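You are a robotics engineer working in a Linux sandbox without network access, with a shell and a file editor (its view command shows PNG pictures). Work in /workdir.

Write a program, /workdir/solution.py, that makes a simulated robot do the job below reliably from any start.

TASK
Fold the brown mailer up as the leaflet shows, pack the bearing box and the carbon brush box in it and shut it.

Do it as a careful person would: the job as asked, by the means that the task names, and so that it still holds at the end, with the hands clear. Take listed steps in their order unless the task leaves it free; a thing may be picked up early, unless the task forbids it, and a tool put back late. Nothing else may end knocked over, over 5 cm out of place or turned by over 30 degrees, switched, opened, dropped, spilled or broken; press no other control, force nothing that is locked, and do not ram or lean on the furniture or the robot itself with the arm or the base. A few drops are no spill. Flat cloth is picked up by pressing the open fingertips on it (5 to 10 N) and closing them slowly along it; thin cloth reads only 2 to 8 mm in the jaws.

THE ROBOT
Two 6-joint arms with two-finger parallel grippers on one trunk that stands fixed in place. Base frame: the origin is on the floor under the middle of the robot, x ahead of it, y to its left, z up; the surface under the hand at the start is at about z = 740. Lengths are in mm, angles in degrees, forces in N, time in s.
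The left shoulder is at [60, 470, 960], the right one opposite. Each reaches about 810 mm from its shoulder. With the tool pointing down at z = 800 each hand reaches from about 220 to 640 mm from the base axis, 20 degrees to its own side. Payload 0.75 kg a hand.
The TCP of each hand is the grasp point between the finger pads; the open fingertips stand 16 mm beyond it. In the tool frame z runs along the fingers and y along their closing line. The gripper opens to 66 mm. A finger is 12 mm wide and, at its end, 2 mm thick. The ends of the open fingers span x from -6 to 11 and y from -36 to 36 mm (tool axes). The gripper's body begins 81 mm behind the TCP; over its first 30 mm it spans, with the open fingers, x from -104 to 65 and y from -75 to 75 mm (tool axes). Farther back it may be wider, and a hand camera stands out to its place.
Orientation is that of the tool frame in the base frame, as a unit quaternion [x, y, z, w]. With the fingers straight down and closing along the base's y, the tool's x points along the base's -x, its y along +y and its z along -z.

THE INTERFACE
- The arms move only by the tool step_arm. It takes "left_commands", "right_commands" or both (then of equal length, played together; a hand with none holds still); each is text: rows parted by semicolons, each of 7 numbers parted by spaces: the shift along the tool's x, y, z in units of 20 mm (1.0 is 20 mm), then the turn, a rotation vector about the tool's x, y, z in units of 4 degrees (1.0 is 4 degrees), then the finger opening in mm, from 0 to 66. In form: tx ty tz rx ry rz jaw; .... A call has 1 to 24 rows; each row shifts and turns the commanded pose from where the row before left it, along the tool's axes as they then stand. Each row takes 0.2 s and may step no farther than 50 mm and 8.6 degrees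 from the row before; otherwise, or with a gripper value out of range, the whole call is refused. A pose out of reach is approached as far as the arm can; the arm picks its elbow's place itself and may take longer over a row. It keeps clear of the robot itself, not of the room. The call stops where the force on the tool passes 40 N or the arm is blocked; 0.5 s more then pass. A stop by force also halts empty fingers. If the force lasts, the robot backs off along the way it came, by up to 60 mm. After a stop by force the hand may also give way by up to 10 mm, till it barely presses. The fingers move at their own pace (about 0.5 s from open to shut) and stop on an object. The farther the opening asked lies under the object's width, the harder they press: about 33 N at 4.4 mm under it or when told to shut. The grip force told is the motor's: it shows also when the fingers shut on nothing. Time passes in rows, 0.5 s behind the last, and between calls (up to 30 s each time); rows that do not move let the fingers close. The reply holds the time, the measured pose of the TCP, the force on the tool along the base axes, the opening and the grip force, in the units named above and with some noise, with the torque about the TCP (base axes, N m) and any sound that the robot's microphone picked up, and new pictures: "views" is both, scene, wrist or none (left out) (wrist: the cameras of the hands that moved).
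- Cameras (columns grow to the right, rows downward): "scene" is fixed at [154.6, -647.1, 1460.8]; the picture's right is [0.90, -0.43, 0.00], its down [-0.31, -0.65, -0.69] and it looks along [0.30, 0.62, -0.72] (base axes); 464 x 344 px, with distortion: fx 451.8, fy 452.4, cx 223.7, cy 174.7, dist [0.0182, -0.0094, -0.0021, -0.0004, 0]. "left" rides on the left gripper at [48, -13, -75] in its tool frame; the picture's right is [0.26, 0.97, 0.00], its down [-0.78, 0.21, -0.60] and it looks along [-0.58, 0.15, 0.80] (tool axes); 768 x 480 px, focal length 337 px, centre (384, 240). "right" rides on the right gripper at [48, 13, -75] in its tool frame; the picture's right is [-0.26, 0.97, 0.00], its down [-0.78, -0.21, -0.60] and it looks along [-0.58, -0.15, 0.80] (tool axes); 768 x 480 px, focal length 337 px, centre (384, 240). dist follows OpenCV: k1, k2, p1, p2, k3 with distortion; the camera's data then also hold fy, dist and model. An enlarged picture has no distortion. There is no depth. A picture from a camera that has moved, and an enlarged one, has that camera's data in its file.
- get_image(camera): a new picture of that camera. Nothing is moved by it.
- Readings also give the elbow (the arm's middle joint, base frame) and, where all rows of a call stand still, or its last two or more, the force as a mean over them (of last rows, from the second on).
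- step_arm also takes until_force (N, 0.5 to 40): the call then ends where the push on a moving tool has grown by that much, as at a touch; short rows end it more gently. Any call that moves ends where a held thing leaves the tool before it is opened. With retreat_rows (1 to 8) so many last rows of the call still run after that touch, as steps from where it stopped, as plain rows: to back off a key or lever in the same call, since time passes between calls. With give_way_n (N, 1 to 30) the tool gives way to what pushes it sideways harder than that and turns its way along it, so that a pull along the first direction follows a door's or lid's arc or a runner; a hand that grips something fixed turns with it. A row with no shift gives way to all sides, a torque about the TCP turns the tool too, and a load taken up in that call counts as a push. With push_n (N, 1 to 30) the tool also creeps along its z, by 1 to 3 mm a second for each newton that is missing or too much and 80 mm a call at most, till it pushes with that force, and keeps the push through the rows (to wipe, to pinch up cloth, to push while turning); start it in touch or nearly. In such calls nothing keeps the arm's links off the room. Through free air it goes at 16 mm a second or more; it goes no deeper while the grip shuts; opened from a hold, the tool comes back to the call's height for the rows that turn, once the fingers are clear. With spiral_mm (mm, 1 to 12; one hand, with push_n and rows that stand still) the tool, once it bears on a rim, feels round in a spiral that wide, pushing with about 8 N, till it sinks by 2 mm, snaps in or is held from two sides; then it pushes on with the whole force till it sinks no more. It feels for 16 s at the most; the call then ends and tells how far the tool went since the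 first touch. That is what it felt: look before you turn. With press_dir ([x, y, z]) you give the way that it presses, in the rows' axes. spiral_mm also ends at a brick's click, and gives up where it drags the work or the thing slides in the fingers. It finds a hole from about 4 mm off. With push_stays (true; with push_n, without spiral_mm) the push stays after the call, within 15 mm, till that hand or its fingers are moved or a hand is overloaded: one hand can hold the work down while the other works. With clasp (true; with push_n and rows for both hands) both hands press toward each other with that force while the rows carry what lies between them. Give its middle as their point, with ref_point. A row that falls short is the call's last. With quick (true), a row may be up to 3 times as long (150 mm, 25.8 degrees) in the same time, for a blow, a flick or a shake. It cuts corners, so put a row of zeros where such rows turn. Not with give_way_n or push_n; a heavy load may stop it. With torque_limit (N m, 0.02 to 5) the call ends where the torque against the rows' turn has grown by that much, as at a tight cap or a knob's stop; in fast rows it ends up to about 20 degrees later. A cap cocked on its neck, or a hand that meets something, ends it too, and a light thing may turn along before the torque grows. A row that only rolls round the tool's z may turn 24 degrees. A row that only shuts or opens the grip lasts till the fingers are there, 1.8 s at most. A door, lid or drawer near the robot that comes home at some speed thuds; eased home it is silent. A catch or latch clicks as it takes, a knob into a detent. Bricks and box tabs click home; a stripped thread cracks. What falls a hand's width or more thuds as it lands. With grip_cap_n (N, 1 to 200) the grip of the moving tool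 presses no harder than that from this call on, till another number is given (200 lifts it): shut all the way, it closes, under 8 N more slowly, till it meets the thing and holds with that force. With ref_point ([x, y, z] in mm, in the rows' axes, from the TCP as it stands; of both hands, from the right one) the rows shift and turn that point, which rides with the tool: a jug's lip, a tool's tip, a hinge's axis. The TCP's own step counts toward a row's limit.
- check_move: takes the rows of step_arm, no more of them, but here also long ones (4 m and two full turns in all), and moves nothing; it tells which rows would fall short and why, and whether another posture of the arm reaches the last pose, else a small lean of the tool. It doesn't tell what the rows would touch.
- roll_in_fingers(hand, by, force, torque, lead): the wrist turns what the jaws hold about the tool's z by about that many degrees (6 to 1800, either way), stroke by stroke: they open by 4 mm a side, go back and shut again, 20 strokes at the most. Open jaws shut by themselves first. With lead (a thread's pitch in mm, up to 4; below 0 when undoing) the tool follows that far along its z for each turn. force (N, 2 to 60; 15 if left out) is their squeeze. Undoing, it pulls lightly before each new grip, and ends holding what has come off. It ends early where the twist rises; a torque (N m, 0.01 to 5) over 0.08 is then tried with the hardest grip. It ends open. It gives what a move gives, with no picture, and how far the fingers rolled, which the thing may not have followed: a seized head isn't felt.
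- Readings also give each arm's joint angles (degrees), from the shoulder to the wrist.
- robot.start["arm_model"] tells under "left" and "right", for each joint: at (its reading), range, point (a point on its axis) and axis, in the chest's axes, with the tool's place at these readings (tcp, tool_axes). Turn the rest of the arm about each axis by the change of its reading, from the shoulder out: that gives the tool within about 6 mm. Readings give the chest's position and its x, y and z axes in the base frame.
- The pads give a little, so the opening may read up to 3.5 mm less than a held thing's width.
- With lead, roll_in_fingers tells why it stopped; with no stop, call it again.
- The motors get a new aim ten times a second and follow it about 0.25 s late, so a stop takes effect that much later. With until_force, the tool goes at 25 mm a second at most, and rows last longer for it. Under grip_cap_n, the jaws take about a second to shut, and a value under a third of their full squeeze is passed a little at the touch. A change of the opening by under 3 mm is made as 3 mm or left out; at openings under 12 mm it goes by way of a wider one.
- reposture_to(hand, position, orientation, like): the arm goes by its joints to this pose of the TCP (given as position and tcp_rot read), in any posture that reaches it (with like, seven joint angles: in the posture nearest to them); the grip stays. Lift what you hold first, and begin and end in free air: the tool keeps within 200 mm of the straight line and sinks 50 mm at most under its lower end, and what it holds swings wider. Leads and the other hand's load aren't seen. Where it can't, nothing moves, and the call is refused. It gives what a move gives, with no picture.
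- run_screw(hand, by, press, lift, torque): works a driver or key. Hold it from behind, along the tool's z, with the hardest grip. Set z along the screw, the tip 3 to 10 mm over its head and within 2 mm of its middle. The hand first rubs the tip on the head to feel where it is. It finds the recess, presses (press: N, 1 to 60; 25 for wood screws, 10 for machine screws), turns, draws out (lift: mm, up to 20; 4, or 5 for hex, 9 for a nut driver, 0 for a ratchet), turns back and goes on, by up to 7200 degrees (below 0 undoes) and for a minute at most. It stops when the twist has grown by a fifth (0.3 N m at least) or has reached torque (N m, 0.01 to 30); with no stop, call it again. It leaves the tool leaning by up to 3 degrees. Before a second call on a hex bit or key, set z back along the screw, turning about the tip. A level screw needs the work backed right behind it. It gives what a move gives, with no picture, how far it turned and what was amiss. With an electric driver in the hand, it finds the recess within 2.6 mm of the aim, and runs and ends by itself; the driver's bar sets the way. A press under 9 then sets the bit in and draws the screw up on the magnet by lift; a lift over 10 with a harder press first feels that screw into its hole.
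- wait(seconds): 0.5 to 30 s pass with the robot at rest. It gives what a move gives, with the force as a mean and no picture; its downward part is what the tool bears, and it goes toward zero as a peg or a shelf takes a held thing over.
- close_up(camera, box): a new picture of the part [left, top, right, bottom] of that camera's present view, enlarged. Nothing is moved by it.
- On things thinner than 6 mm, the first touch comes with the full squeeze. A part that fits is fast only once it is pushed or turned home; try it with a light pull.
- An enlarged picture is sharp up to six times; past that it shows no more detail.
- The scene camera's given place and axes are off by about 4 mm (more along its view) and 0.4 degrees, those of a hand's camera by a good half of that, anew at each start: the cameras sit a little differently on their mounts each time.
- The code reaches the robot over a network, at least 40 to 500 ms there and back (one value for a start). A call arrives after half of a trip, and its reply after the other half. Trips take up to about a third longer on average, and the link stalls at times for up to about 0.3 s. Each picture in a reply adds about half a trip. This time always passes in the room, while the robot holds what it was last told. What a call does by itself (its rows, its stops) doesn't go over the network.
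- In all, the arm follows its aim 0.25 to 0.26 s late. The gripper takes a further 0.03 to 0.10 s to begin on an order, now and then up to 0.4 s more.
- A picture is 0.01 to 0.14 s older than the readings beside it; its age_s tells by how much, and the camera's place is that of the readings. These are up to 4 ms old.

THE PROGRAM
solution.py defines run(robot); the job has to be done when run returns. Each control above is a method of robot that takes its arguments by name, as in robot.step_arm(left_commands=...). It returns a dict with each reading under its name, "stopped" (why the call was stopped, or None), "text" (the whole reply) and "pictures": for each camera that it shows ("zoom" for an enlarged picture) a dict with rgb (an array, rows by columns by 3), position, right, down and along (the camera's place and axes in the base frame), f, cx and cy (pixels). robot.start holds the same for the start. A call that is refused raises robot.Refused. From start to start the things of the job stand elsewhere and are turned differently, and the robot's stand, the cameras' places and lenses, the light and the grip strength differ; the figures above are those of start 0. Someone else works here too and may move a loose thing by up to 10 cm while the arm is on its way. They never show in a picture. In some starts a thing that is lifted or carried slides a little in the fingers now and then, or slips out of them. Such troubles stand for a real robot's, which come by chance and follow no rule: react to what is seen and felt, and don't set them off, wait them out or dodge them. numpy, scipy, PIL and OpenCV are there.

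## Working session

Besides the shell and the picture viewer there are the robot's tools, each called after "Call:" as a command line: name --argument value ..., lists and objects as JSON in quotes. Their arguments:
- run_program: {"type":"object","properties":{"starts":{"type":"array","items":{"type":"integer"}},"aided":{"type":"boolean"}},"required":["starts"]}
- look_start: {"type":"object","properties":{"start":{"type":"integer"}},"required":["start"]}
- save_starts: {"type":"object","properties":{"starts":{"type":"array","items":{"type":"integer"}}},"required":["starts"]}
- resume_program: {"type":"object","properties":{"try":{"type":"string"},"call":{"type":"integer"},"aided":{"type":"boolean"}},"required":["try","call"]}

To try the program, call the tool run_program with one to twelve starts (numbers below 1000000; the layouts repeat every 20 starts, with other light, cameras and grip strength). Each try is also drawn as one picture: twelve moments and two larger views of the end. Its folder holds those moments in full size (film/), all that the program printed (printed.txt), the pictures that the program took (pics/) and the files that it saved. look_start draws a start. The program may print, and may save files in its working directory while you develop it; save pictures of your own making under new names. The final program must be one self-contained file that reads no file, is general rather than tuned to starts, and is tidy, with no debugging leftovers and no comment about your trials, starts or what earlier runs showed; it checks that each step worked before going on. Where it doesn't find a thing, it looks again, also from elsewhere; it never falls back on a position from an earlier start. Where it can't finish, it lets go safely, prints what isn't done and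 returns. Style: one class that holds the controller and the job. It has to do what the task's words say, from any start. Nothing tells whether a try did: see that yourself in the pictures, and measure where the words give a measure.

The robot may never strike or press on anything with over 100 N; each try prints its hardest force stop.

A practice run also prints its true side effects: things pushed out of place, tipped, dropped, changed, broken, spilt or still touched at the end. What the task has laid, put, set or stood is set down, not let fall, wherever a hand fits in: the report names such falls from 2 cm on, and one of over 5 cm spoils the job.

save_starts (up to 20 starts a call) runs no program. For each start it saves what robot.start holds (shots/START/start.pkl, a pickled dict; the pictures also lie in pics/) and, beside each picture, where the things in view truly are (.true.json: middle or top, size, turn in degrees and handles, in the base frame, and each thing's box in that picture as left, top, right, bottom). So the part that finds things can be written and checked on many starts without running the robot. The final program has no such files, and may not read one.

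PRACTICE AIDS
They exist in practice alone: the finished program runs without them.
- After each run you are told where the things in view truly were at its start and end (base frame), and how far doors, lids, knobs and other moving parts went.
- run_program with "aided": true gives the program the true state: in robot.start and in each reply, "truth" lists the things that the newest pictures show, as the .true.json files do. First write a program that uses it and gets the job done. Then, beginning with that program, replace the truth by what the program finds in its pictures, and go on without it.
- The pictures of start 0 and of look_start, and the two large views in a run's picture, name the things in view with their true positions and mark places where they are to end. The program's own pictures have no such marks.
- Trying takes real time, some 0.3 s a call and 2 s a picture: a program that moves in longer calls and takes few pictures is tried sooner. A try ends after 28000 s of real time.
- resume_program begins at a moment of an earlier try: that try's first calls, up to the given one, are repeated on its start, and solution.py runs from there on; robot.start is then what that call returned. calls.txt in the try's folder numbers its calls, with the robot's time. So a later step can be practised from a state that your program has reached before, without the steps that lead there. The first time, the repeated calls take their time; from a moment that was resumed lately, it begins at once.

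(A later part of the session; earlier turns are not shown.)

```bash
cd /workdir; cat src/1_head.py src/2_see.py
```

```text
"""Folds the brown mailer, packs the bearing box and the carbon brush box in it and shuts it.

Lengths are in mm, angles in degrees, forces in N. The mailer's frame has its origin under the middle of its floor,
X along its long side and Y toward its lid. Moves at the mailer are written for the right hand and mirrored for the left.
"""
import re
from contextlib import suppress
from functools import partial
from itertools import product

import cv2
import numpy as np
from scipy import ndimage

HANDS = ("left", "right")
OTHER = dict(left="right", right="left")
SIDE = dict(left=-1, right=1)
EX, EY, EZ = np.eye(3)
NO_FORCE = np.zeros(3)
TABLE = 740.0
# The edge of the robot's own stand (x and z).
STAND = 178.0, 833.0


class Failed(Exception):
    """Something did not go as meant."""


# -------------------------------------------------------------------- geometry

def vec(*values):
    return np.array(values, float)


def unit(v):
    return np.asarray(v, float) / np.linalg.norm(v)


def cos_sin(degrees):
    return np.cos(np.radians(degrees)), np.sin(np.radians(degrees))


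def wrap(degrees):
    return (degrees + 180) % 360 - 180


def angle_from(a, b, axis):
    return np.degrees(np.arctan2(np.cross(a, b) @ axis, a @ b))


def turn(degrees):
    """Rotation matrix of a rotation vector."""
    return cv2.Rodrigues(np.radians(np.asarray(degrees, float)))[0]


def turn_of(R):
    """Rotation vector of a rotation matrix."""
    if np.trace(R) > 2.9:
        w = vec(R[2, 1] - R[1, 2], R[0, 2] - R[2, 0], R[1, 0] - R[0, 1]) / 2
        s = np.linalg.norm(w)
        return np.degrees(w * (np.arcsin(s) / s if s > 1e-9 else 1))
    return np.degrees(cv2.Rodrigues(np.ascontiguousarray(R))[0].ravel())


def square(M):
    u, _, v = np.linalg.svd(np.asarray(M, float))
    return u @ v


def from_quaternion(q):
    q = unit(q) * (1 if q[3] >= 0 else -1)
    s = np.linalg.norm(q[:3])
    return turn(q[:3] / max(s, 1e-12) * np.degrees(2 * np.arctan2(s, q[3])))


def to_quaternion(R):
    w = np.radians(turn_of(R))
    a = np.linalg.norm(w)
    return np.r_[w / max(a, 1e-12) * np.sin(a / 2), np.cos(a / 2)]


def frame(R=np.eye(3), p=(0, 0, 0)):
    T = np.eye(4)
    T[:3, :3], T[:3, 3] = R, p
    return T


def on_bench(x, y, yaw):
    return frame(turn(EZ * yaw), (x, y, TABLE))


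def place_of(T):
    return T[0, 3], T[1, 3], np.degrees(np.arctan2(T[1, 0], T[0, 0]))


def nudge(x):
    """Frame of a shift x[:3] and a turn x[3:6]."""
    return frame(turn(x[3:6]), x[:3])


def offset_of(T):
    return np.r_[T[:3, 3], turn_of(T[:3, :3])]


def inverse(T):
    return frame(T[:3, :3].T, -T[:3, :3].T @ T[:3, 3])


def apply(T, points):
    return np.asarray(points, float) @ T[:3, :3].T + T[:3, 3]


def about(axis, point, degrees):
    R = turn(axis * degrees)
    return frame(R, point - R @ point)


def blend(A, B, f):
    return frame(A[:3, :3] @ turn(f * turn_of(A[:3, :3].T @ B[:3, :3])), A[:3, 3] + f * (B[:3, 3] - A[:3, 3]))


def near(A, B, mm, degrees):
    gap = offset_of(inverse(A) @ B)
    return np.linalg.norm(gap[:3] / mm) < 1 and np.linalg.norm(gap[3:]) < degrees


def heading(azimuth, tilt):
    """Direction that leans by tilt from straight down toward azimuth."""
    (c, s), (down, out) = cos_sin(azimuth), cos_sin(tilt)
    return vec(out * c, out * s, -down)


def lean(azimuth, tilt):
    """Way of the fingers when the wrist lies toward azimuth from their tips, tilt from straight above."""
    return heading(azimuth + 180, tilt)


def aim(z, x):
    """Axes with z as given and x as near as can be to the one given."""
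    y = unit(np.cross(z, x))
    return np.stack([np.cross(y, unit(z)), y, unit(z)], 1)


def above(waypoint, up, back=0):
    """The waypoint raised, and drawn back along the fingers, without its push."""
    return frame(p=up * EZ) @ waypoint[0] @ frame(p=-back * EZ), waypoint[1], NO_FORCE


def looking(hand, eye, target, up):
    """Waypoint from which the hand's camera, at eye and on top, sees the target between the open fingertips."""
    mount = MOUNT[hand][:3, 3]
    R = aim(np.subtract(target, eye), up) @ aim(TIP - mount, EX).T
    return frame(R, eye - R @ mount), 66, NO_FORCE


def keys_from(keys, start):
    """The rows from where their first number passes start, led by a row for that place."""
    first = [np.interp(start, [key[0] for key in keys], column) for column in zip(*keys)]
    return [(start, *first[1:])] + [key for key in keys if key[0] > start + 3]


# -------------------------------------------------------------------- the gripper and the arms

JOINTS = [0, 1, 3, 4, 5, 6]
TIP = vec(5, 0, 16)
WRIST = vec(0, 0, -184)
# The gripper as blocks in the tool's frame (x, y and z from and to): fingers, rail, two cameras and wrist.
BLOCKS = np.array([(-8, 16, -40, 40, -10, 16), (-27, 29, -60, 60, -72, -10), (-30, 30, -75, 75, -103, -72),
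                   (38, 65, -28, 28, -98, -68), (-118, -30, -21, 21, -140, -90), (-35, 35, -38, 38, -215, -103)], float)
SHELL = np.array([(x, y, z) for b in BLOCKS
                  for x in np.linspace(*b[:2], 3) for y in np.linspace(*b[2:4], 4) for z in np.linspace(*b[4:], 3)])
BODY = SHELL[72:180]
MOUNT = {hand: frame(aim([-0.5777, -0.1548 * s, 0.8014], [-0.2588 * s, 0.9659, 0]), [47.6, 12.8 * s, -74.5])
         for hand, s in SIDE.items()}
# Spread of an arm's errors: joint zeros, foot, camera mount, length of upper arm and forearm.
ARM_SPREAD = np.r_[1.5, 1.0, 1.0, 3, 3, 3, 4, 4, 4, 0.5, 0.5, 0.5, 3, 3, 3, 0.25, 0.25, 0.25, 1.5, 1.5]
# How far each joint sags and how far its friction holds it back: unloaded, and for each N m of load.
SAG = np.array([[0, 0.135, 0, 0, 0, -0.1], [0, 0.136, 0.074, 0.54, 0.26, 3.7]])
FRICTION = np.array([[0.19, 0.546, 0.46, 0.2, 0.23, 0.23], [0, 0.066, 0, 0, 0.08, 0]])
# Stiffness of the joints, N m a degree.
STIFFNESS = np.radians([130.0, 265.0, 250.0, 60.0, 115.0, 30.0])
# From where the right camera views the blank to calibrate its arm: the eye, the spot that it sees from the blank's
# middle, and the azimuth of the picture's top.
VANTAGES = [((450, -300, 290), (-30, -90), 135), ((230, -270, 170), (-30, 0), 165), ((340, -40, 170), (90, -30), -165),
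            ((260, -50, 190), (90, -90), -60), ((270, -210, 170), (90, -90), -30), ((280, 70, 290), (90, -30), 30),
            ((400, 10, 160), (-30, 0), 30), ((450, -260, 150), (-30, 0), -75)]


# -------------------------------------------------------------------- the things

BOARD = 3.0
# The right half of the blank: for each panel the one it hangs on, a point of its crease, the way it lies from there,
# and its outline.
HALF_BLANK = {
    "floor": (None, (0, 0), (0, 0), [(93.2, -56.5), (93.2, 56.5)]),
    "front": ("floor", (0, -56.5), (0, -1), [(2, -100.7), (7.6, -103.8), (10.8, -111.4), (90, -111.4), (90, -56.5)]),
    "back": ("floor", (0, 56.5), (0, 1), [(90, 56.5), (90, 111.7)]),
    "lid": ("back", (0, 111.7), (0, 1), [(82, 111.7), (82, 221.1)]),
    "tuck": ("lid", (0, 221.1), (0, 1), [(77.3, 221.1), (77.3, 247.5), (75.6, 256), (70.8, 263), (63.7, 267.8), (55.3, 269.8)]),
    "wing": ("lid", (82, 0), (1, 0), [(82, 114.3), (89, 115.3), (96, 118.5), (104, 125.5), (114, 137), (127.5, 160.5),
                                      (127.5, 198), (82, 214.5)]),
    "front ear": ("front", (90, 0), (1, 0), [(90, -109), (116.5, -107.5), (142, -93.5), (142, -63.5), (138, -59.6), (90, -59.6)]),
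    "back ear": ("back", (90, 0), (1, 0), [(90, 59.6), (138, 59.6), (142, 63.5), (142, 93.5), (116.5, 107.5), (90, 109)]),
    "outer": ("floor", (93.2, 0), (1, 0), [(93.2, -57.7), (148.3, -57.7), (148.3, 57.7), (93.2, 57.7)]),
    "top": ("outer", (148.3, 0), (1, 0), [(148.3, -54), (155.1, -53.6), (155.1, 53.6), (148.3, 54)]),
    "inner": ("top", (155.1, 0), (1, 0), [(155.1, -53.6), (207.4, -50.7), (207.4, -41), (210.2, -40), (210.2, -20), (207.4, -19),
                                          (207.4, 19), (210.2, 20), (210.2, 40), (207.4, 41), (207.4, 50.7), (155.1, 53.6)]),
}


def blank_panels():
    """All panels by name, each after the one it hangs on: (parent, point of the crease, its axis, outline)."""
    panels = {}
    for name, (parent, point, way, outline) in HALF_BLANK.items():
        right = np.array([(x, y, 0.63 * BOARD) for x, y in outline])
        left = (right * (-1, 1, 1))[::-1]
        if not way[0]:
            panels[name] = parent, vec(*point, BOARD / 2), np.cross((*way, 0), EZ), np.r_[right, left]
            continue
        for hand, corners in zip(HANDS, (left, right)):
            panels[f"{hand} {name}"] = (parent if parent in panels else f"{hand} {parent}",
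                                        vec(SIDE[hand] * point[0], 0, BOARD / 2), -SIDE[hand] * EY, corners)
    return panels


def make_shape(panels, thickness, colour):
    """A thing of hinged slabs, with its corners, points along its edges and points all over it, each led by its slab's number."""
    names, corners, edges, spots = list(panels), [], [], []
    carries = np.eye(len(names))
    for k, (parent, _, _, outline) in enumerate(panels.values()):
        if parent:
            carries[k] += carries[names.index(parent)]
        middle = outline.mean(0)
        for a, b in zip(outline, np.roll(outline, -1, 0)):
            length = np.linalg.norm(b - a)
            n = max(1, int(length / 4))
            corners.append((k, *a))
            edges += [(k, *(a + (b - a) * (i + 0.5) / n), *unit(b - a)) for i in range(n)]
            spots += [(k, *(middle + (p - middle) * f)) for p in np.linspace(a, b, int(length / 22) + 2)[1:] for f in (0.5, 1)]
    return dict(panels=panels, thickness=thickness, colour=colour, carries=carries,
                corners=np.array(corners), edges=np.array(edges), spots=np.array(spots))


def small_box(width, length, height, colour):
    outline = np.array([(x * width, y * length, height) for x, y in ((1, -1), (1, 1), (-1, 1), (-1, -1))]) / 2
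    return make_shape({"body": (None, np.zeros(3), np.zeros(3), outline)}, height, colour) | dict(size=vec(width, length, height))


MAILER = make_shape(blank_panels(), BOARD, "brown")
# For each small box its shape, the hand on whose side it lies and its place on the mailer's floor.
GOODS = {"bearing box": (small_box(52, 52, 18, "blue"), "left", (-27, 3)),
         "carbon brush box": (small_box(42, 85, 17, "orange"), "right", (34, 4))}


def fold(angles, shape=MAILER):
    """For each panel, the frame that takes it from the flat blank to where these angles of the creases put it."""
    frames = {}
    for name, (parent, point, axis, _) in shape["panels"].items():
        frames[name] = frames[parent] @ about(axis, point, angles.get(name, 0.0)) if parent else np.eye(4)
    return frames


def placed(frames, rows):
    """The points in rows, each moved by the frame whose number leads its row."""
    T = np.array(list(frames))[rows[:, 0].astype(int)]
    return np.einsum("nij,nj->ni", T[:, :3, :3], rows[:, 1:4]) + T[:, :3, 3]


def surface(angles):
    return placed(fold(angles).values(), MAILER["spots"])


# -------------------------------------------------------------------- pictures

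def project(view, points):
    d = (np.asarray(points, float) - view["eye"][:3, 3]) @ view["eye"][:3, :3]
    z = np.maximum(d[..., 2], 15.0)
    x, y = d[..., 0] / z, d[..., 1] / z
    if view.get("dist") is not None and len(view["dist"]) == 5:
        k1, k2, p1, p2, k3 = view["dist"]
        r = np.minimum(x * x + y * y, 2.0)
        s = 1 + r * (k1 + r * (k2 + r * k3))
        x, y = x * s + 2 * p1 * x * y + p2 * (r + 2 * x * x), y * s + p1 * (r + 2 * y * y) + 2 * p2 * x * y
    return np.stack([view["cx"] + view["f"] * x, view["cy"] + view.get("fy", view["f"]) * y], -1)


def sample(image, uv, outside=0.0):
    return ndimage.map_coordinates(image, [uv[..., 1], uv[..., 0]], order=1, cval=outside)


def bench_grid(step, height=0):
    """Points all over the part of the bench that the hands can reach."""
    return np.stack(np.meshgrid(np.arange(210, 621, step), np.arange(-560, 561, step), TABLE + height, indexing="ij"), -1)[:, :, 0]


def colours_at(view, points):
    return np.stack([sample(view["rgb"][..., k], project(view, points)) for k in range(3)], 1)


def bench_colour(view):
    """Colour of the grey bench in a camera's picture: the cooler of the two that make up the middle of the bench."""
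    points = bench_grid(6).reshape(-1, 3)
    colours = colours_at(view, points[np.abs(points[:, 1]) < 270])
    colours = colours[colours.max(1) > 0.45 * np.percentile(colours.max(1), 95)]
    warmth = np.log((colours[:, 0] + 5) / (colours[:, 2] + 5))
    card = np.percentile(warmth, 85)
    return np.median(colours[np.abs(warmth - card + 0.47) < 0.15], 0)


def cluttered(views, points):
    """The share of these points of the bench that none of the views shows to be bare."""
    colours = np.array([np.log((colours_at(view, points) + 6) / (view["grey"] + 6)) for view in views])
    return ((np.ptp(colours, axis=2) > 0.12) | (colours.mean(2) < -0.8)).all(0).sum() / max(len(points), 1)


def tint(view, colour):
    """Adds to the view, for that colour: how far each pixel has it, where it can't be told, and a small picture of votes."""
    if colour not in view:
        rgb = cv2.GaussianBlur(view["rgb"], (0, 0), 0.8) * (view["grey"].mean() / view["grey"]).astype(np.float32)
        red, green, blue = np.log(rgb + 6).transpose(2, 0, 1)
        light = rgb.max(2) / np.percentile(rgb[::4, ::4].max(2), 85)
        if colour == "orange":
            small = cv2.resize(np.clip(255 * (red - green), 0, 255).astype(np.uint8), None, fx=0.25, fy=0.25)
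            paint = (red - green - cv2.resize(cv2.medianBlur(small, 61), red.shape[::-1]) / 255 - 0.05) / 0.28
        else:
            paint = (red - blue - 0.06) / 0.42 if colour == "brown" else (blue - red - 0.1) / 0.55
        paint = np.clip(paint, 0, 1).astype(np.float32)
        dark = (light < 0.2) | (light < 0.42) & (np.abs(red - blue) < 0.4)
        dark = cv2.morphologyEx(dark.astype(np.uint8), cv2.MORPH_OPEN, np.ones((5, 5)))
        votes = np.where(dark, 0, 2 * paint - 1).astype(np.float32)
        view[colour] = dict(paint=paint, hidden=cv2.dilate(dark, np.ones((7, 7))).astype(np.float32),
                            votes=cv2.resize(votes, None, fx=0.25, fy=0.25, interpolation=cv2.INTER_AREA))
    return view[colour]


def shadow(view, shape, frames, scale):
    """Mask of where the thing shows in the picture, at that scale."""
    mask = np.zeros(np.round(np.array(view["rgb"].shape[:2]) * scale).astype(int), np.uint8)
    slabs = shape["corners"][:, 0].astype(int)
    middle, half = placed(frames, shape["corners"]), frames[slabs, :3, 2] * shape["thickness"] / 2
    corners = np.round(((project(view, np.r_[middle + half, middle - half]) + 0.5) * scale - 0.5) * 8).astype(np.int32)
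    for face in np.split(corners, np.flatnonzero(np.diff(np.r_[slabs, slabs + len(frames)])) + 1):
        cv2.fillPoly(mask, [face], 1, shift=3)
    return mask


def contour(view, shape, frames):
    """The points of the thing's edges that stand out against the background: slab, place, pixel and outward normal."""
    slabs = shape["edges"][:, 0].astype(int)
    middle, turns = placed(frames, shape["edges"]), frames[slabs, :3, :3]
    along = project(view, middle + np.einsum("nij,nj->ni", turns, shape["edges"][:, 4:])) - project(view, middle)
    across = along[:, ::-1] * (1, -1) / (np.linalg.norm(along, axis=1, keepdims=True) + 1e-9)
    half = turns[:, :, 2] * shape["thickness"] / 2
    half *= np.sign(((project(view, middle + half) - project(view, middle)) * across).sum(1))[:, None]
    slabs, points, normals = np.r_[slabs, slabs], np.r_[middle + half, middle - half], np.r_[across, -across]
    uv, mask, hidden = project(view, points), shadow(view, shape, frames, 2), tint(view, shape["colour"])["hidden"]
    blocked = sum(sample(mask, 2 * (uv + d * normals) + 0.5, 1) + sample(hidden, uv + (d - 2) * normals, 1) for d in (1, 4))
    return [values[blocked == 0] for values in (slabs, points, uv, normals)]


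def edge_gaps(paint, uv, normals, reach):
    """How far along each normal the colour ends, and whether it clearly does."""
    steps = np.arange(-reach - 1, reach + 1.01, 0.5)
    profile = sample(paint, uv[:, None] + steps[:, None] * normals[:, None])
    fall, steps = profile[:, :-4] - profile[:, 4:], steps[2:-2]
    best = (fall * (1 - 0.4 * np.abs(steps) / reach)).argmax(1)
    peak = np.maximum(fall - 0.5 * fall[np.arange(len(uv)), best, None], 0) * (np.abs(steps - steps[best, None]) < 2.1)
    return peak @ steps / (peak.sum(1) + 1e-9), peak.max(1, initial=0) > 0.08


def locate(shape, views, pose, spread, angles=None, pivot=None, search=True):
    """Fits a thing to pictures, first by its area and then by its edges.

    spread tells how far off the guess may be: shift and turn about the pivot, then each crease. Gives the pose, the
    angles, the share of the edges that were found in their place, and the information on the pose."""
    names = list(shape["panels"])
    pivot = pose if pivot is None else pivot
    guess = np.r_[np.zeros(6), [(angles or {}).get(name, 0.0) for name in names]]
    spread = np.r_[spread, np.zeros(len(guess) - len(spread))] + 1e-3
    x = guess.copy()

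    def frames_of(x):
        return pivot @ nudge(x) @ inverse(pivot) @ pose @ np.array(list(fold(dict(zip(names, x[6:])), shape).values()))

    def score(x):
        frames = frames_of(x)
        votes = sum((tint(view, shape["colour"])["votes"] * shadow(view, shape, frames, 0.25)).sum() for view in views)
        return votes - 1.5 * np.abs((x - guess) / spread).sum()

    best = score(x)
    for part, count in ((0.5, 5), (0.5, 5), (0.25, 2), (0.12, 1), (0.12, 1), (0.06, 1)) if search else ():
        for step in np.diag(part * spread)[spread > 2.5]:
            best, x = max([(best, x)] + [(score(x + k * step), x + k * step) for k in range(-count, count + 1) if k],
                          key=lambda found: found[0])

    hinges = np.array([(k, *point, *axis) for k, (_, point, axis, _) in enumerate(shape["panels"].values())])
    for reach in (12, 9, 6, 4, 3, 2.5) if search else (5, 4, 3, 2.5):
        frames, base = frames_of(x), pivot @ nudge(x)
        hinge_points, hinge_axes = placed(frames, hinges), np.einsum("nij,nj->ni", frames[:, :3, :3], hinges[:, 4:])
        rows, gaps, found = [], [], []
        for view in views:
            slabs, points, uv, normals = contour(view, shape, frames)
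            slope = np.stack([((project(view, points + e) - uv) * normals).sum(1) for e in np.eye(3)], 1)
            swing = (np.cross(points[:, None] - hinge_points, slope[:, None]) * hinge_axes).sum(2) * shape["carries"][slabs]
            rows.append(np.c_[slope @ pivot[:3, :3], np.radians(np.c_[np.cross(points - base[:3, 3], slope) @ pivot[:3, :3], swing])])
            gap, clear = edge_gaps(view[shape["colour"]]["paint"], uv, normals, reach)
            gaps.append(gap)
            found.append(clear)
        J, gaps, found = np.concatenate(rows), np.concatenate(gaps), np.concatenate(found)
        misses = gaps
        for _ in range(4):
            weights = found / (1 + (4 * misses / reach) ** 2)
            information = J.T @ (J * weights[:, None]) + np.diag(spread ** -2.0)
            step = np.linalg.solve(information, J.T @ (weights * gaps) + (guess - x) / spread ** 2)
            misses = gaps - J @ step
        x = x + step
    share = (found & (np.abs(misses) < 1.5)).sum() / max(len(found), 0.05 * len(shape["edges"]), 20)
    return frames_of(x)[0], dict(zip(names, x[6:])), share, information[:6, :6]


def spot(shape, view, height):
    """Finds a small box that lies at that height over the bench by its coloured rim; gives its pose, or None."""
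    width, length, top = shape["size"]
    grid = bench_grid(2, height + top)
    paint = sample(tint(view, shape["colour"])["paint"], project(view, grid))
    patch = np.stack(np.mgrid[-70:71:2, -70:71:2], -1)
    found = []
    for yaw in range(0, 90 if width == length else 180, 10):
        out = (np.abs(patch @ turn(EZ * yaw)[:2, :2]) - (width / 2, length / 2)).max(2)
        zones = (np.abs(out + 1.5) < 1.6, 1), (np.abs(out - 15) < 4, -1), (out < -12, -0.4)
        match = cv2.filter2D(paint, -1, sum(weight * zone / zone.sum() for zone, weight in zones))
        found.append((match.max(), *grid.reshape(-1, 3)[match.argmax(), :2], yaw))
    match, *place = max(found)
    pose, _, share, _ = locate(shape, [view], frame(p=EZ * height) @ on_bench(*place), [4, 4, 0, 0, 0, 6], search=False)
    return pose if match > 0.3 and share > 0.6 else None
```

```bash
cd /workdir; cat src/3_arms.py src/4_sight.py
```

```text
# -------------------------------------------------------------------- the robot

class MailerPacker:
    """The controller of both arms and the job.

    A waypoint is a frame of the tool in the base frame, the opening that the jaws are told, and a force to push with.
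    """

    def __init__(self, robot):
        self.robot, self.reply, self.model = robot, dict(robot.start), {}
        chest = vec(0, 0, round(robot.start["chest position"][2]))
        for hand in HANDS:
            arm = robot.start["arm_model"][hand]
            self.model[hand] = dict(zero=np.array(arm["at"])[JOINTS], range=np.array(arm["range"])[JOINTS],
                                    points=np.array(arm["point"])[JOINTS] + chest, axes=[unit(arm["axis"][j]) for j in JOINTS],
                                    tool=frame(square(np.array(arm["tool_axes"]).T), arm["tcp"] + chest))
        self.errors = {hand: np.zeros(len(ARM_SPREAD)) for hand in HANDS}
        self.bias = {hand: np.zeros(6) for hand in HANDS}
        self.way = {hand: np.zeros(6) for hand in HANDS}
        self.jaw = {hand: 66.0 for hand in HANDS}
        self.command, self.goal, self.sprung, self.force = {}, {}, {}, {}
        self.halt()
        self.box, self.site, self.sites, self.lead, self.bench = on_bench(370, 0, -90), None, {}, None, []
        self.angles = dict.fromkeys(MAILER["panels"], 0.0)
        self.seen = dict(self.angles)
        self.grey, self.views, self.parked, self.goods = {}, {}, {}, {}
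        self.calibrated, self.cleared, self.clicks, self.tries = False, set(), 0, 0

    # ---------------------------------------------------------------- the arms' model

    def chain(self, hand, q, errors=None):
        """The tool's frame, the joints' axes and points on them: as the motors reckon, or with the arm's errors."""
        model, T, axes, points = self.model[hand], np.eye(4), np.zeros((6, 3)), np.zeros((6, 3))
        if errors is not None:
            q, middle = q + errors[:6], frame(p=(350, 0, 800))
            T = middle @ nudge(errors[6:12]) @ inverse(middle)
        for j, (axis, point) in enumerate(zip(model["axes"], model["points"])):
            if errors is not None and j in (2, 4):
                T = T @ frame(p=unit(point - model["points"][j // 2]) * errors[17 + j // 2])
            axes[j], points[j] = T[:3, :3] @ axis, apply(T, point)
            T = T @ about(axis, point, q[j] - model["zero"][j])
        return T @ model["tool"], axes, points

    def solve(self, hand, T, q):
        """Joint readings near q that truly bring the tool to T, or None."""
        low, high = self.model[hand]["range"].T
        for _ in range(40):
            now, axes, points = self.chain(hand, q, self.errors[hand])
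            miss = np.r_[T[:3, 3] - now[:3, 3], 3 * turn_of(T[:3, :3] @ now[:3, :3].T)]
            if np.abs(miss).max() < 0.02:
                return q if np.all((q > low + 3) & (q < high - 3)) else None
            J = np.c_[np.radians(np.cross(axes, now[:3, 3] - points)), 3 * axes].T
            step = np.linalg.solve(J.T @ J + 1e-3 * np.eye(6), J.T @ miss)
            q = q + step * min(1, 15 / np.abs(step).max())
        return None

    def joints(self, hand):
        """The joint readings, sharpened by the finer reading of the tool's place."""
        q = np.array(self.reply[hand + "_joint angles"])[JOINTS]
        T, axes, points = self.chain(hand, q)
        J = np.radians(np.cross(axes, T[:3, 3] - points))
        return q + J @ np.linalg.solve(J.T @ J + 6 * np.eye(3), np.array(self.reply[hand + "_position"]) - T[:3, 3])

    def tool(self, hand):
        """Where the tool truly is."""
        return self.chain(hand, self.joints(hand), self.errors[hand])[0]

    def aimed(self, hand):
        """Where the tool was last meant to go."""
        return self.chain(hand, self.goal[hand], self.errors[hand])[0]

    def eye(self, hand, q, errors):
        return self.chain(hand, q, errors)[0] @ nudge(errors[12:18]) @ MOUNT[hand]

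    def order(self, hand, q, force):
        """Makes q the arm's goal; gives the command that brings it there against its weight, its friction and a push."""
        T, axes, points = self.chain(hand, q)

        def torques(at, load):
            return (axes * np.cross(at - points, load)).sum(1) / 1000

        masses = (1.0, 1, points[1:3].mean(0)), (0.94, 2, points[2:5:2].mean(0)), (1.125, 5, apply(T, [-10, 0, -110]))
        weight = sum((np.arange(6) <= joint) * torques(at, -9.81 * kg * EZ) for kg, joint, at in masses)
        push = torques(apply(T, TIP), force)
        sprung = q + push / STIFFNESS
        self.way[hand] = np.clip(self.way[hand] + (sprung - self.sprung[hand]) / 0.06, -1, 1)
        self.goal[hand], self.sprung[hand], self.force[hand] = q, sprung, force
        friction = self.way[hand] * (FRICTION[0] + FRICTION[1] * np.abs(weight - push))
        return self.chain(hand, sprung + friction - SAG[0] - SAG[1] * weight - self.bias[hand])[0]

    # ---------------------------------------------------------------- moving

    def call(self, name, **arguments):
        try:
            reply = getattr(self.robot, name)(**arguments)
        except self.robot.Refused as refusal:
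            self.halt()
            raise Failed(f"a call was refused: {refusal}")
        self.reply.update(reply)
        self.clicks += str(reply.get("heard")).count("click")
        return reply

    def halt(self):
        """After a stop, both arms hold the pose that they are in."""
        for hand in HANDS:
            self.command[hand] = frame(from_quaternion(self.reply[hand + "_tcp_rot"]), self.reply[hand + "_position"])
            self.goal[hand] = self.sprung[hand] = self.joints(hand)
            self.force[hand] = NO_FORCE

    def swing(self, hand, q):
        """Goes by the joints to q."""
        T = self.command[hand] = self.order(hand, q, NO_FORCE)
        reply = self.call("reposture_to", hand=hand, position=T[:3, 3].tolist(), orientation=to_quaternion(T[:3, :3]).tolist(),
                          like=np.insert(q, 2, 0).tolist())
        if reply["stopped"]:
            self.halt()
            raise Failed(f"the {hand} arm was stopped: {reply['stopped']}")

    def track(self, hand, waypoints, step):
        """Rows of joint readings, jaw and force along straight lines through the waypoints."""
        q, here, before, rows = self.goal[hand], self.aimed(hand), self.force[hand], []
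        for T, jaw, force in waypoints:
            gap = offset_of(inverse(here) @ T)
            count = int(np.ceil(max(np.linalg.norm(gap[:3]) / step, np.linalg.norm(gap[3:]) / min(5.0, step * 0.6),
                                    np.linalg.norm(force - before) / 6, 1e-3)))
            for part in np.linspace(0, 1, count + 1)[1:]:
                after = self.solve(hand, blend(here, T, part), q)
                if after is None or np.abs(after - q).max() > 60:
                    raise Failed(f"the {hand} hand can't reach {np.round(T[:3, 3])}")
                rows += [(row, jaw, before + (force - before) * part)
                         for row in np.linspace(q, after, int(np.abs(after - q).max() / 12) + 2)[1:]]
                q = after
            here, before = T, force
        return rows

    def play(self, tracks, gripping=False, **options):
        """Runs the tracks of one hand or both; when gripping, only as long as the hold lasts. Tells if they ran to their end."""
        texts, source = {hand: [] for hand in tracks}, []
        for k in range(max(map(len, tracks.values()))):
            orders = {}
            for hand, rows in tracks.items():
                q, self.jaw[hand], force = rows[min(k, len(rows) - 1)]
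                orders[hand] = self.order(hand, q, force)
            gaps = np.array([offset_of(inverse(self.command[hand]) @ T) for hand, T in orders.items()])
            parts = int((np.linalg.norm(gaps.reshape(-1, 2, 3), axis=2) / (48, 8.2)).max()) + 1
            source += [k] * parts
            for hand, T in orders.items():
                for left in range(parts, 0, -1):
                    after = blend(self.command[hand], T, 1 / left)
                    gap, self.command[hand] = offset_of(inverse(self.command[hand]) @ after), after
                    texts[hand].append(" ".join(f"{value:.5f}" for value in (*gap[:3] / 20, *gap[3:] / 4, self.jaw[hand])))
        for k in range(0, len(source), 24):
            reply = self.call("step_arm", **{hand + "_commands": ";".join(rows[k:k + 24]) for hand, rows in texts.items()}, **options)
            if reply["stopped"] or "out of reach" in reply["text"]:
                tracks = {hand: [(self.goal[hand], self.jaw[hand], self.force[hand])] for hand in HANDS} | tracks
                self.halt()
                row = re.search(r"row (\d+)", str(reply["stopped"]))
                if not row or "left the tool" not in reply["stopped"]:
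                    raise Failed(f"a move was stopped: {reply['stopped'] or 'out of reach'}")
                done = source[k + int(row[1]) - 1]
                return not gripping and self.play({hand: rows[min(done, len(rows) - 1):] for hand, rows in tracks.items()}, **options)
        return True

    def move(self, hand, waypoints, step=25, stay=0, **options):
        """Moves a hand through the waypoints by so many mm a row, and stays at the last one for so many rows."""
        rows = self.track(hand, waypoints, step)
        return self.play({hand: rows + rows[-1:] * stay}, **options)

    def sweep(self, hand, pose, keys, step=10):
        """Moves a hand through the waypoints that pose makes of rows of numbers, which pass evenly through the keys."""
        for a, b in zip(keys, keys[1:]):
            self.move(hand, [pose(*row) for row in np.linspace(a, b, 5)[1:]], step)

    def settle(self, hand):
        """In free air: learns the joints' bias and corrects until the fingertips are where they were meant to be."""
        goal = self.goal[hand]
        for _ in range(3):
            if np.linalg.norm(apply(self.tool(hand) - self.aimed(hand), TIP)) < 0.8:
                return
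            q = self.sprung[hand] = self.joints(hand)
            self.bias[hand] = np.clip(self.bias[hand] + 0.3 * np.clip(q - goal, -0.3, 0.3), -0.25, 0.25)
            self.play({hand: [(goal, self.jaw[hand], NO_FORCE)]})

    def bear(self, hand, waypoint, weight, along=NO_FORCE, **options):
        """Goes to the waypoint bearing down with that weight, and corrects the push by what the last move felt."""
        push, felt = -self.force[hand][2], self.reply[hand + "_force"][2]
        push = np.clip(push + 0.6 * (weight - felt), weight - 7, weight + 11) if push else 0.8 * weight
        return self.move(hand, [(*waypoint[:2], along - push * EZ)], 2.5, **options)

    def press(self, hand, waypoint, most):
        """Pushes down harder until the fingertips are as low as the waypoint."""
        T, jaw, force = waypoint
        for _ in range(5):
            high = apply(self.tool(hand) - T, TIP)[2]
            if high < 1 or force[2] <= -most:
                return
            force = vec(*force[:2], max(-most, force[2] - min(1.3 * high, 7)))
            self.move(hand, [(T, jaw, force)])

    def withdraw(self, hand):
        """Stops pushing, lifts the fingertips a little and draws them back."""
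        here = self.aimed(hand), self.jaw[hand], NO_FORCE
        self.move(hand, [here, above(here, 12)], 5)
        self.move(hand, [above(here, 50, 70)])

    def grip(self, hand):
        """The width of what the jaws squeeze; 0 if they don't."""
        return self.reply[hand + "_grip_width"] if self.reply[hand + "_finger_force"] > 1.5 else 0

    # ---------------------------------------------------------------- finding ways

    def at(self, hand, tip, z, x, jaw=0.0, finger=None, force=NO_FORCE):
        """Waypoint with a fingertip at tip, all in the mailer's frame; finger points to the side of the one that is meant."""
        mirror = vec(SIDE[hand], 1, 1)
        R = aim(mirror * z, mirror * x)
        point = TIP + (0 if finger is None else EY * np.sign(R[:, 1] @ (mirror * finger)) * jaw / 2)
        return self.box @ frame(R, mirror * tip - R @ point), jaw, self.box[:3, :3] @ (mirror * force)

    def point(self, hand, tip, azimuth, tilt, roll=0, force=NO_FORCE):
        """Waypoint with the shut fingertips at tip and the wrist toward azimuth; unrolled, the camera is underneath."""
        z = lean(azimuth, tilt)
        return self.at(hand, tip, z, turn(-z * roll) @ heading(azimuth, 90), force=force)

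    def posture(self, hand, waypoints):
        """Joint readings at the first waypoint from which the arm can pass through them all, or None."""
        T, side = waypoints[0][0], SIDE[hand]
        _, shoulder, elbow, _, wrist, _ = self.model[hand]["points"]
        upper, fore, line = np.linalg.norm(elbow - shoulder), np.linalg.norm(wrist - elbow), apply(T, WRIST) - shoulder
        length, level = min(np.linalg.norm(line), upper + fore - 1), unit(np.cross(EZ, line))
        dip = np.arccos(min(1, (length ** 2 + fore ** 2 - upper ** 2) / (2 * length * fore)))
        forearm = turn(level * np.degrees(dip)) @ unit(line)
        hinge = unit(np.cross(forearm, T[:3, 2]))
        roll, pitch = side * angle_from(level, hinge, forearm), angle_from(forearm, T[:3, 2], hinge)
        spin = side * angle_from(hinge, T[:3, 1], T[:3, 2])
        for flip in (0, 180) if abs(roll) < 100 else (180, 0):
            q = first = self.solve(hand, T, vec(45, 30, 100, wrap(roll + flip), -pitch if flip else pitch, wrap(spin + flip)))
            for waypoint in waypoints[1:]:
                q = None if q is None else self.solve(hand, waypoint[0], q)
            if q is not None:
                return first
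        return None

    def strain(self, hand, waypoints):
        """By how many mm the waypoints overstretch the arm or bring the gripper too near the robot's stand."""
        frames = [waypoint[0] for waypoint in waypoints]
        reach = max(np.linalg.norm((apply(T, WRIST) - self.model[hand]["points"][0])[:2]) for T in frames)
        return max(reach - 540, 16 - min((apply(T, BODY)[:, ::2] - STAND).max(1).min() for T in frames))

    def best_way(self, ways, course):
        """Of the ways (hand first) to run a course, the one that strains the arm least."""
        for way in sorted(ways, key=lambda way: self.strain(way[0], course(*way))):
            if self.posture(way[0], course(*way)) is not None:
                return way
        raise Failed("no hand can reach the work")

    def obstacles(self, hand):
        """Points on the mailer, as last seen and as it is expected, and points on the other arm."""
        T, _, joints = self.chain(OTHER[hand], self.goal[OTHER[hand]], self.errors[OTHER[hand]])
        return (apply(self.box, np.unique(np.r_[surface(self.seen), surface(self.angles)].round(), axis=0)),
                np.r_[apply(T, SHELL), np.linspace(joints[2], joints[4], 12)])

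    def room(self, hand, q, obstacles):
        """How far the arm at q keeps from what lies on the bench, and from each set of points."""
        T, _, joints = self.chain(hand, q, self.errors[hand])
        wrist, forearm = joints[4], joints[2] - joints[4]
        gaps = [apply(T, SHELL)[:, 2].min() - TABLE - 30]
        for points in obstacles:
            local = apply(inverse(T), points)[:, None]
            gripper = np.linalg.norm(local - np.clip(local, BLOCKS[:, ::2], BLOCKS[:, 1::2]), axis=2).min()
            along = np.clip((points - wrist) @ forearm / (forearm @ forearm), 0, 1)
            gaps.append(min(gripper, np.linalg.norm(points - wrist - along[:, None] * forearm, axis=1).min() - 40))
        return np.array(gaps)

    def travel(self, hand, waypoints):
        """Swings to the first of the waypoints, if need be by way of places higher up and farther out."""
        start, goal, obstacles = self.goal[hand], self.posture(hand, waypoints), self.obstacles(hand)
        if goal is None:
            raise Failed(f"the {hand} hand can't reach its work")
        need = np.minimum(28, np.minimum(self.room(hand, start, obstacles), self.room(hand, goal, obstacles)) - 3)

        def detours(q):
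            T = self.chain(hand, q, self.errors[hand])[0]
            found = [self.solve(hand, frame(p=(x, -SIDE[hand] * y, z)) @ T, q)
                     for x, y, z in ((0, 0, 70), (-20, 100, 50), (-50, 50, 160), (-30, 210, 110))]
            return [[]] + [[q] for q in found if q is not None]

        def slack(route):
            legs = [np.linspace(a, b, int(np.abs(b - a).max() / 5) + 2) for a, b in zip([start] + route, route)]
            return min((self.room(hand, q, obstacles) - need).min() for q in np.concatenate(legs))

        best, route = slack([goal]), [goal]
        if best < 0:
            for other in sorted((a + b + [goal] for a, b in product(detours(start), detours(goal))), key=len)[1:]:
                best, route = max((best, route), (slack(other), other), key=lambda found: found[0])
                if best >= 0:
                    break
        self.parked.pop(hand, None)
        for q in route:
            self.swing(hand, q)

    # ---------------------------------------------------------------- looking

    def picture(self, hand):
        self.call("wait", seconds=0.5)
        picture = self.call("get_image", camera=hand)["pictures"][hand]
        view = dict(picture, rgb=np.asarray(picture["rgb"], np.float32), eye=self.eye(hand, self.joints(hand), self.errors[hand]))
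        if hand not in self.grey:
            self.grey[hand] = bench_colour(view)
        return dict(view, grey=self.grey[hand])

    def visit(self, hand, waypoint):
        """Takes a picture from the waypoint; gives None if the hand can't get there safely."""
        q = self.posture(hand, [waypoint])
        if q is None or abs(q[4]) < 10 or self.strain(hand, [waypoint]) > 30 or self.room(hand, q, self.obstacles(hand)).min() < 15:
            return None
        self.travel(hand, [waypoint])
        if self.jaw[hand] < 66:
            self.move(hand, [waypoint])
        return self.picture(hand)

    def park(self, hand):
        """Takes the hand out of the way, to where its camera sees the mailer from the side."""
        y = np.clip(self.box[1, 3], -70, 70)
        post = looking(hand, vec(330, y - 300 * SIDE[hand], 1075), vec(385, y, TABLE + 50), EZ)
        if hand not in self.parked or not near(self.parked[hand], post[0], 25, 5):
            self.travel(hand, [post])
            self.move(hand, [post])
            self.parked[hand] = post[0]

    def survey(self):
        for hand in sorted(HANDS, key=lambda hand: hand in self.parked):
            self.park(hand)
        self.views = {hand: self.picture(hand) for hand in HANDS}

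    def look(self, worked=()):
        """Finds how the mailer stands and how its creases are bent, above all those that were worked on."""
        creases = [25 if name in worked or angle != self.seen[name] else 3 if name == "back" else 1.5
                   for name, angle in self.angles.items()]
        self.survey()
        views = list(self.views.values())
        for hand in (*HANDS, None):
            for shift, twist in (12, 5), (50, 20):
                pose, angles, share, _ = locate(MAILER, views, self.box, [shift, shift, 0, 0, 0, twist, *creases], self.angles)
                if share > 0.6:
                    self.box, self.angles, self.seen = on_bench(*place_of(pose)), angles, dict(angles)
                    return self.survey() if len(self.parked) < 2 else None
            if hand:
                views += filter(None, [self.visit(hand, looking(hand, vec(240, -140 * SIDE[hand], 1090), self.box[:3, 3], EZ))])
        raise Failed("the mailer can't be made out")

    def check_unmoved(self, hand):
        """While the hand is at work, the other one checks, if it is parked, that nobody has moved the mailer."""
        if OTHER[hand] in self.parked:
            before = self.views[OTHER[hand]]
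            old, new = (tint(view, "brown")["votes"] for view in (before, self.picture(OTHER[hand])))
            mailer = shadow(before, MAILER, self.box @ np.array(list(fold(self.seen).values())), 0.25)
            if min((mailer * (old > 0.4) * (new < -0.4)).sum(), ((old < -0.4) * (new > 0.4)).sum()) > 0.02 * mailer.sum():
                raise Failed("the mailer has been moved")

    def calibrate(self):
        """Learns the errors of both arms from how the flat blank looks from many sides."""
        self.errors, sights = {hand: np.zeros(len(ARM_SPREAD)) for hand in HANDS}, []

        def note(hand, view):
            guesses = [self.box] if sights else (locate(MAILER, [view], on_bench(360, 0, yaw), [70, 70, 0, 0, 0, 15])[0]
                                                 for yaw in range(-90, 270, 45))
            for guess in guesses:
                pose, _, share, information = locate(MAILER, [view], guess, [12, 12, 12, 4, 4, 4], pivot=view["eye"])
                if share > 0.7:
                    doubt = np.linalg.inv(information) / 4 + np.diag([0.25] * 3 + [0.06] * 3) ** 2
                    sights.append((hand, self.joints(hand), inverse(pose) @ view["eye"], np.linalg.cholesky(np.linalg.inv(doubt)).T))
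                    return self.adjust(sights, guess)

        self.survey()
        for hand in HANDS:
            note(hand, self.views[hand])
        for hand in HANDS:
            x, y, mirror = self.box[0, 3], np.clip(self.box[1, 3], -100, 100), vec(1, SIDE[hand], 1)
            for eye, target, up in VANTAGES:
                view = self.visit(hand, looking(hand, mirror * eye + (0, y / 3, TABLE), mirror * (*target, 0) + (x, y, TABLE),
                                                mirror * heading(up, 90)))
                if view:
                    note(hand, view)
            self.park(hand)
            self.views[hand] = self.picture(hand)
            self.check_unmoved(hand)
            if sum(sight[0] == hand for sight in sights) < 5:
                raise Failed(f"the {hand} camera saw too little of the mailer")
        self.calibrated = True

    def adjust(self, sights, box):
        """Fits the arms' errors and the blank's place to the sights: hand, joint readings, eye in the blank's frame, weights."""
        def unpack(x):
            return dict(zip(HANDS, x[3:].reshape(2, -1))), box @ nudge(np.r_[x[:2], 0, 0, 0, x[2]])

        def misses(x):
            errors, pose = unpack(x)
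            return np.concatenate([x / np.r_[60, 60, 10, ARM_SPREAD, ARM_SPREAD]]
                                  + [weights @ offset_of(inverse(self.eye(hand, q, errors[hand])) @ pose @ eye)
                                     for hand, q, eye, weights in sights])

        x = np.r_[0, 0, 0, self.errors["left"], self.errors["right"]]
        now = misses(x)
        slopes = np.stack([(misses(x + 0.01 * e) - now) / 0.01 for e in np.eye(len(x))], 1)
        for _ in range(3):
            x = x - np.linalg.lstsq(slopes, misses(x), rcond=None)[0]
        self.errors, self.box = unpack(x)

    def look_down(self, hand, x, y):
        """Takes a picture of the bench so far ahead and to the hand's side, if it can."""
        target = vec(x, -y * SIDE[hand], TABLE)
        return self.visit(hand, looking(hand, target + (-130, 0, 320), target, -EX))

    def find(self, name):
        """Looks over the bench for a small box, first on its own side."""
        shape, own, _ = GOODS[name]
        for hand, place in product((own, OTHER[own]), ((490, 290), (400, 230), (430, 400), (560, 380), (540, 160), (340, 120))):
            view = self.look_down(hand, *place)
            self.goods[name] = view and spot(shape, view, 0)
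            if self.goods[name] is not None:
                return
        raise Failed(f"the {name} can't be found")
```

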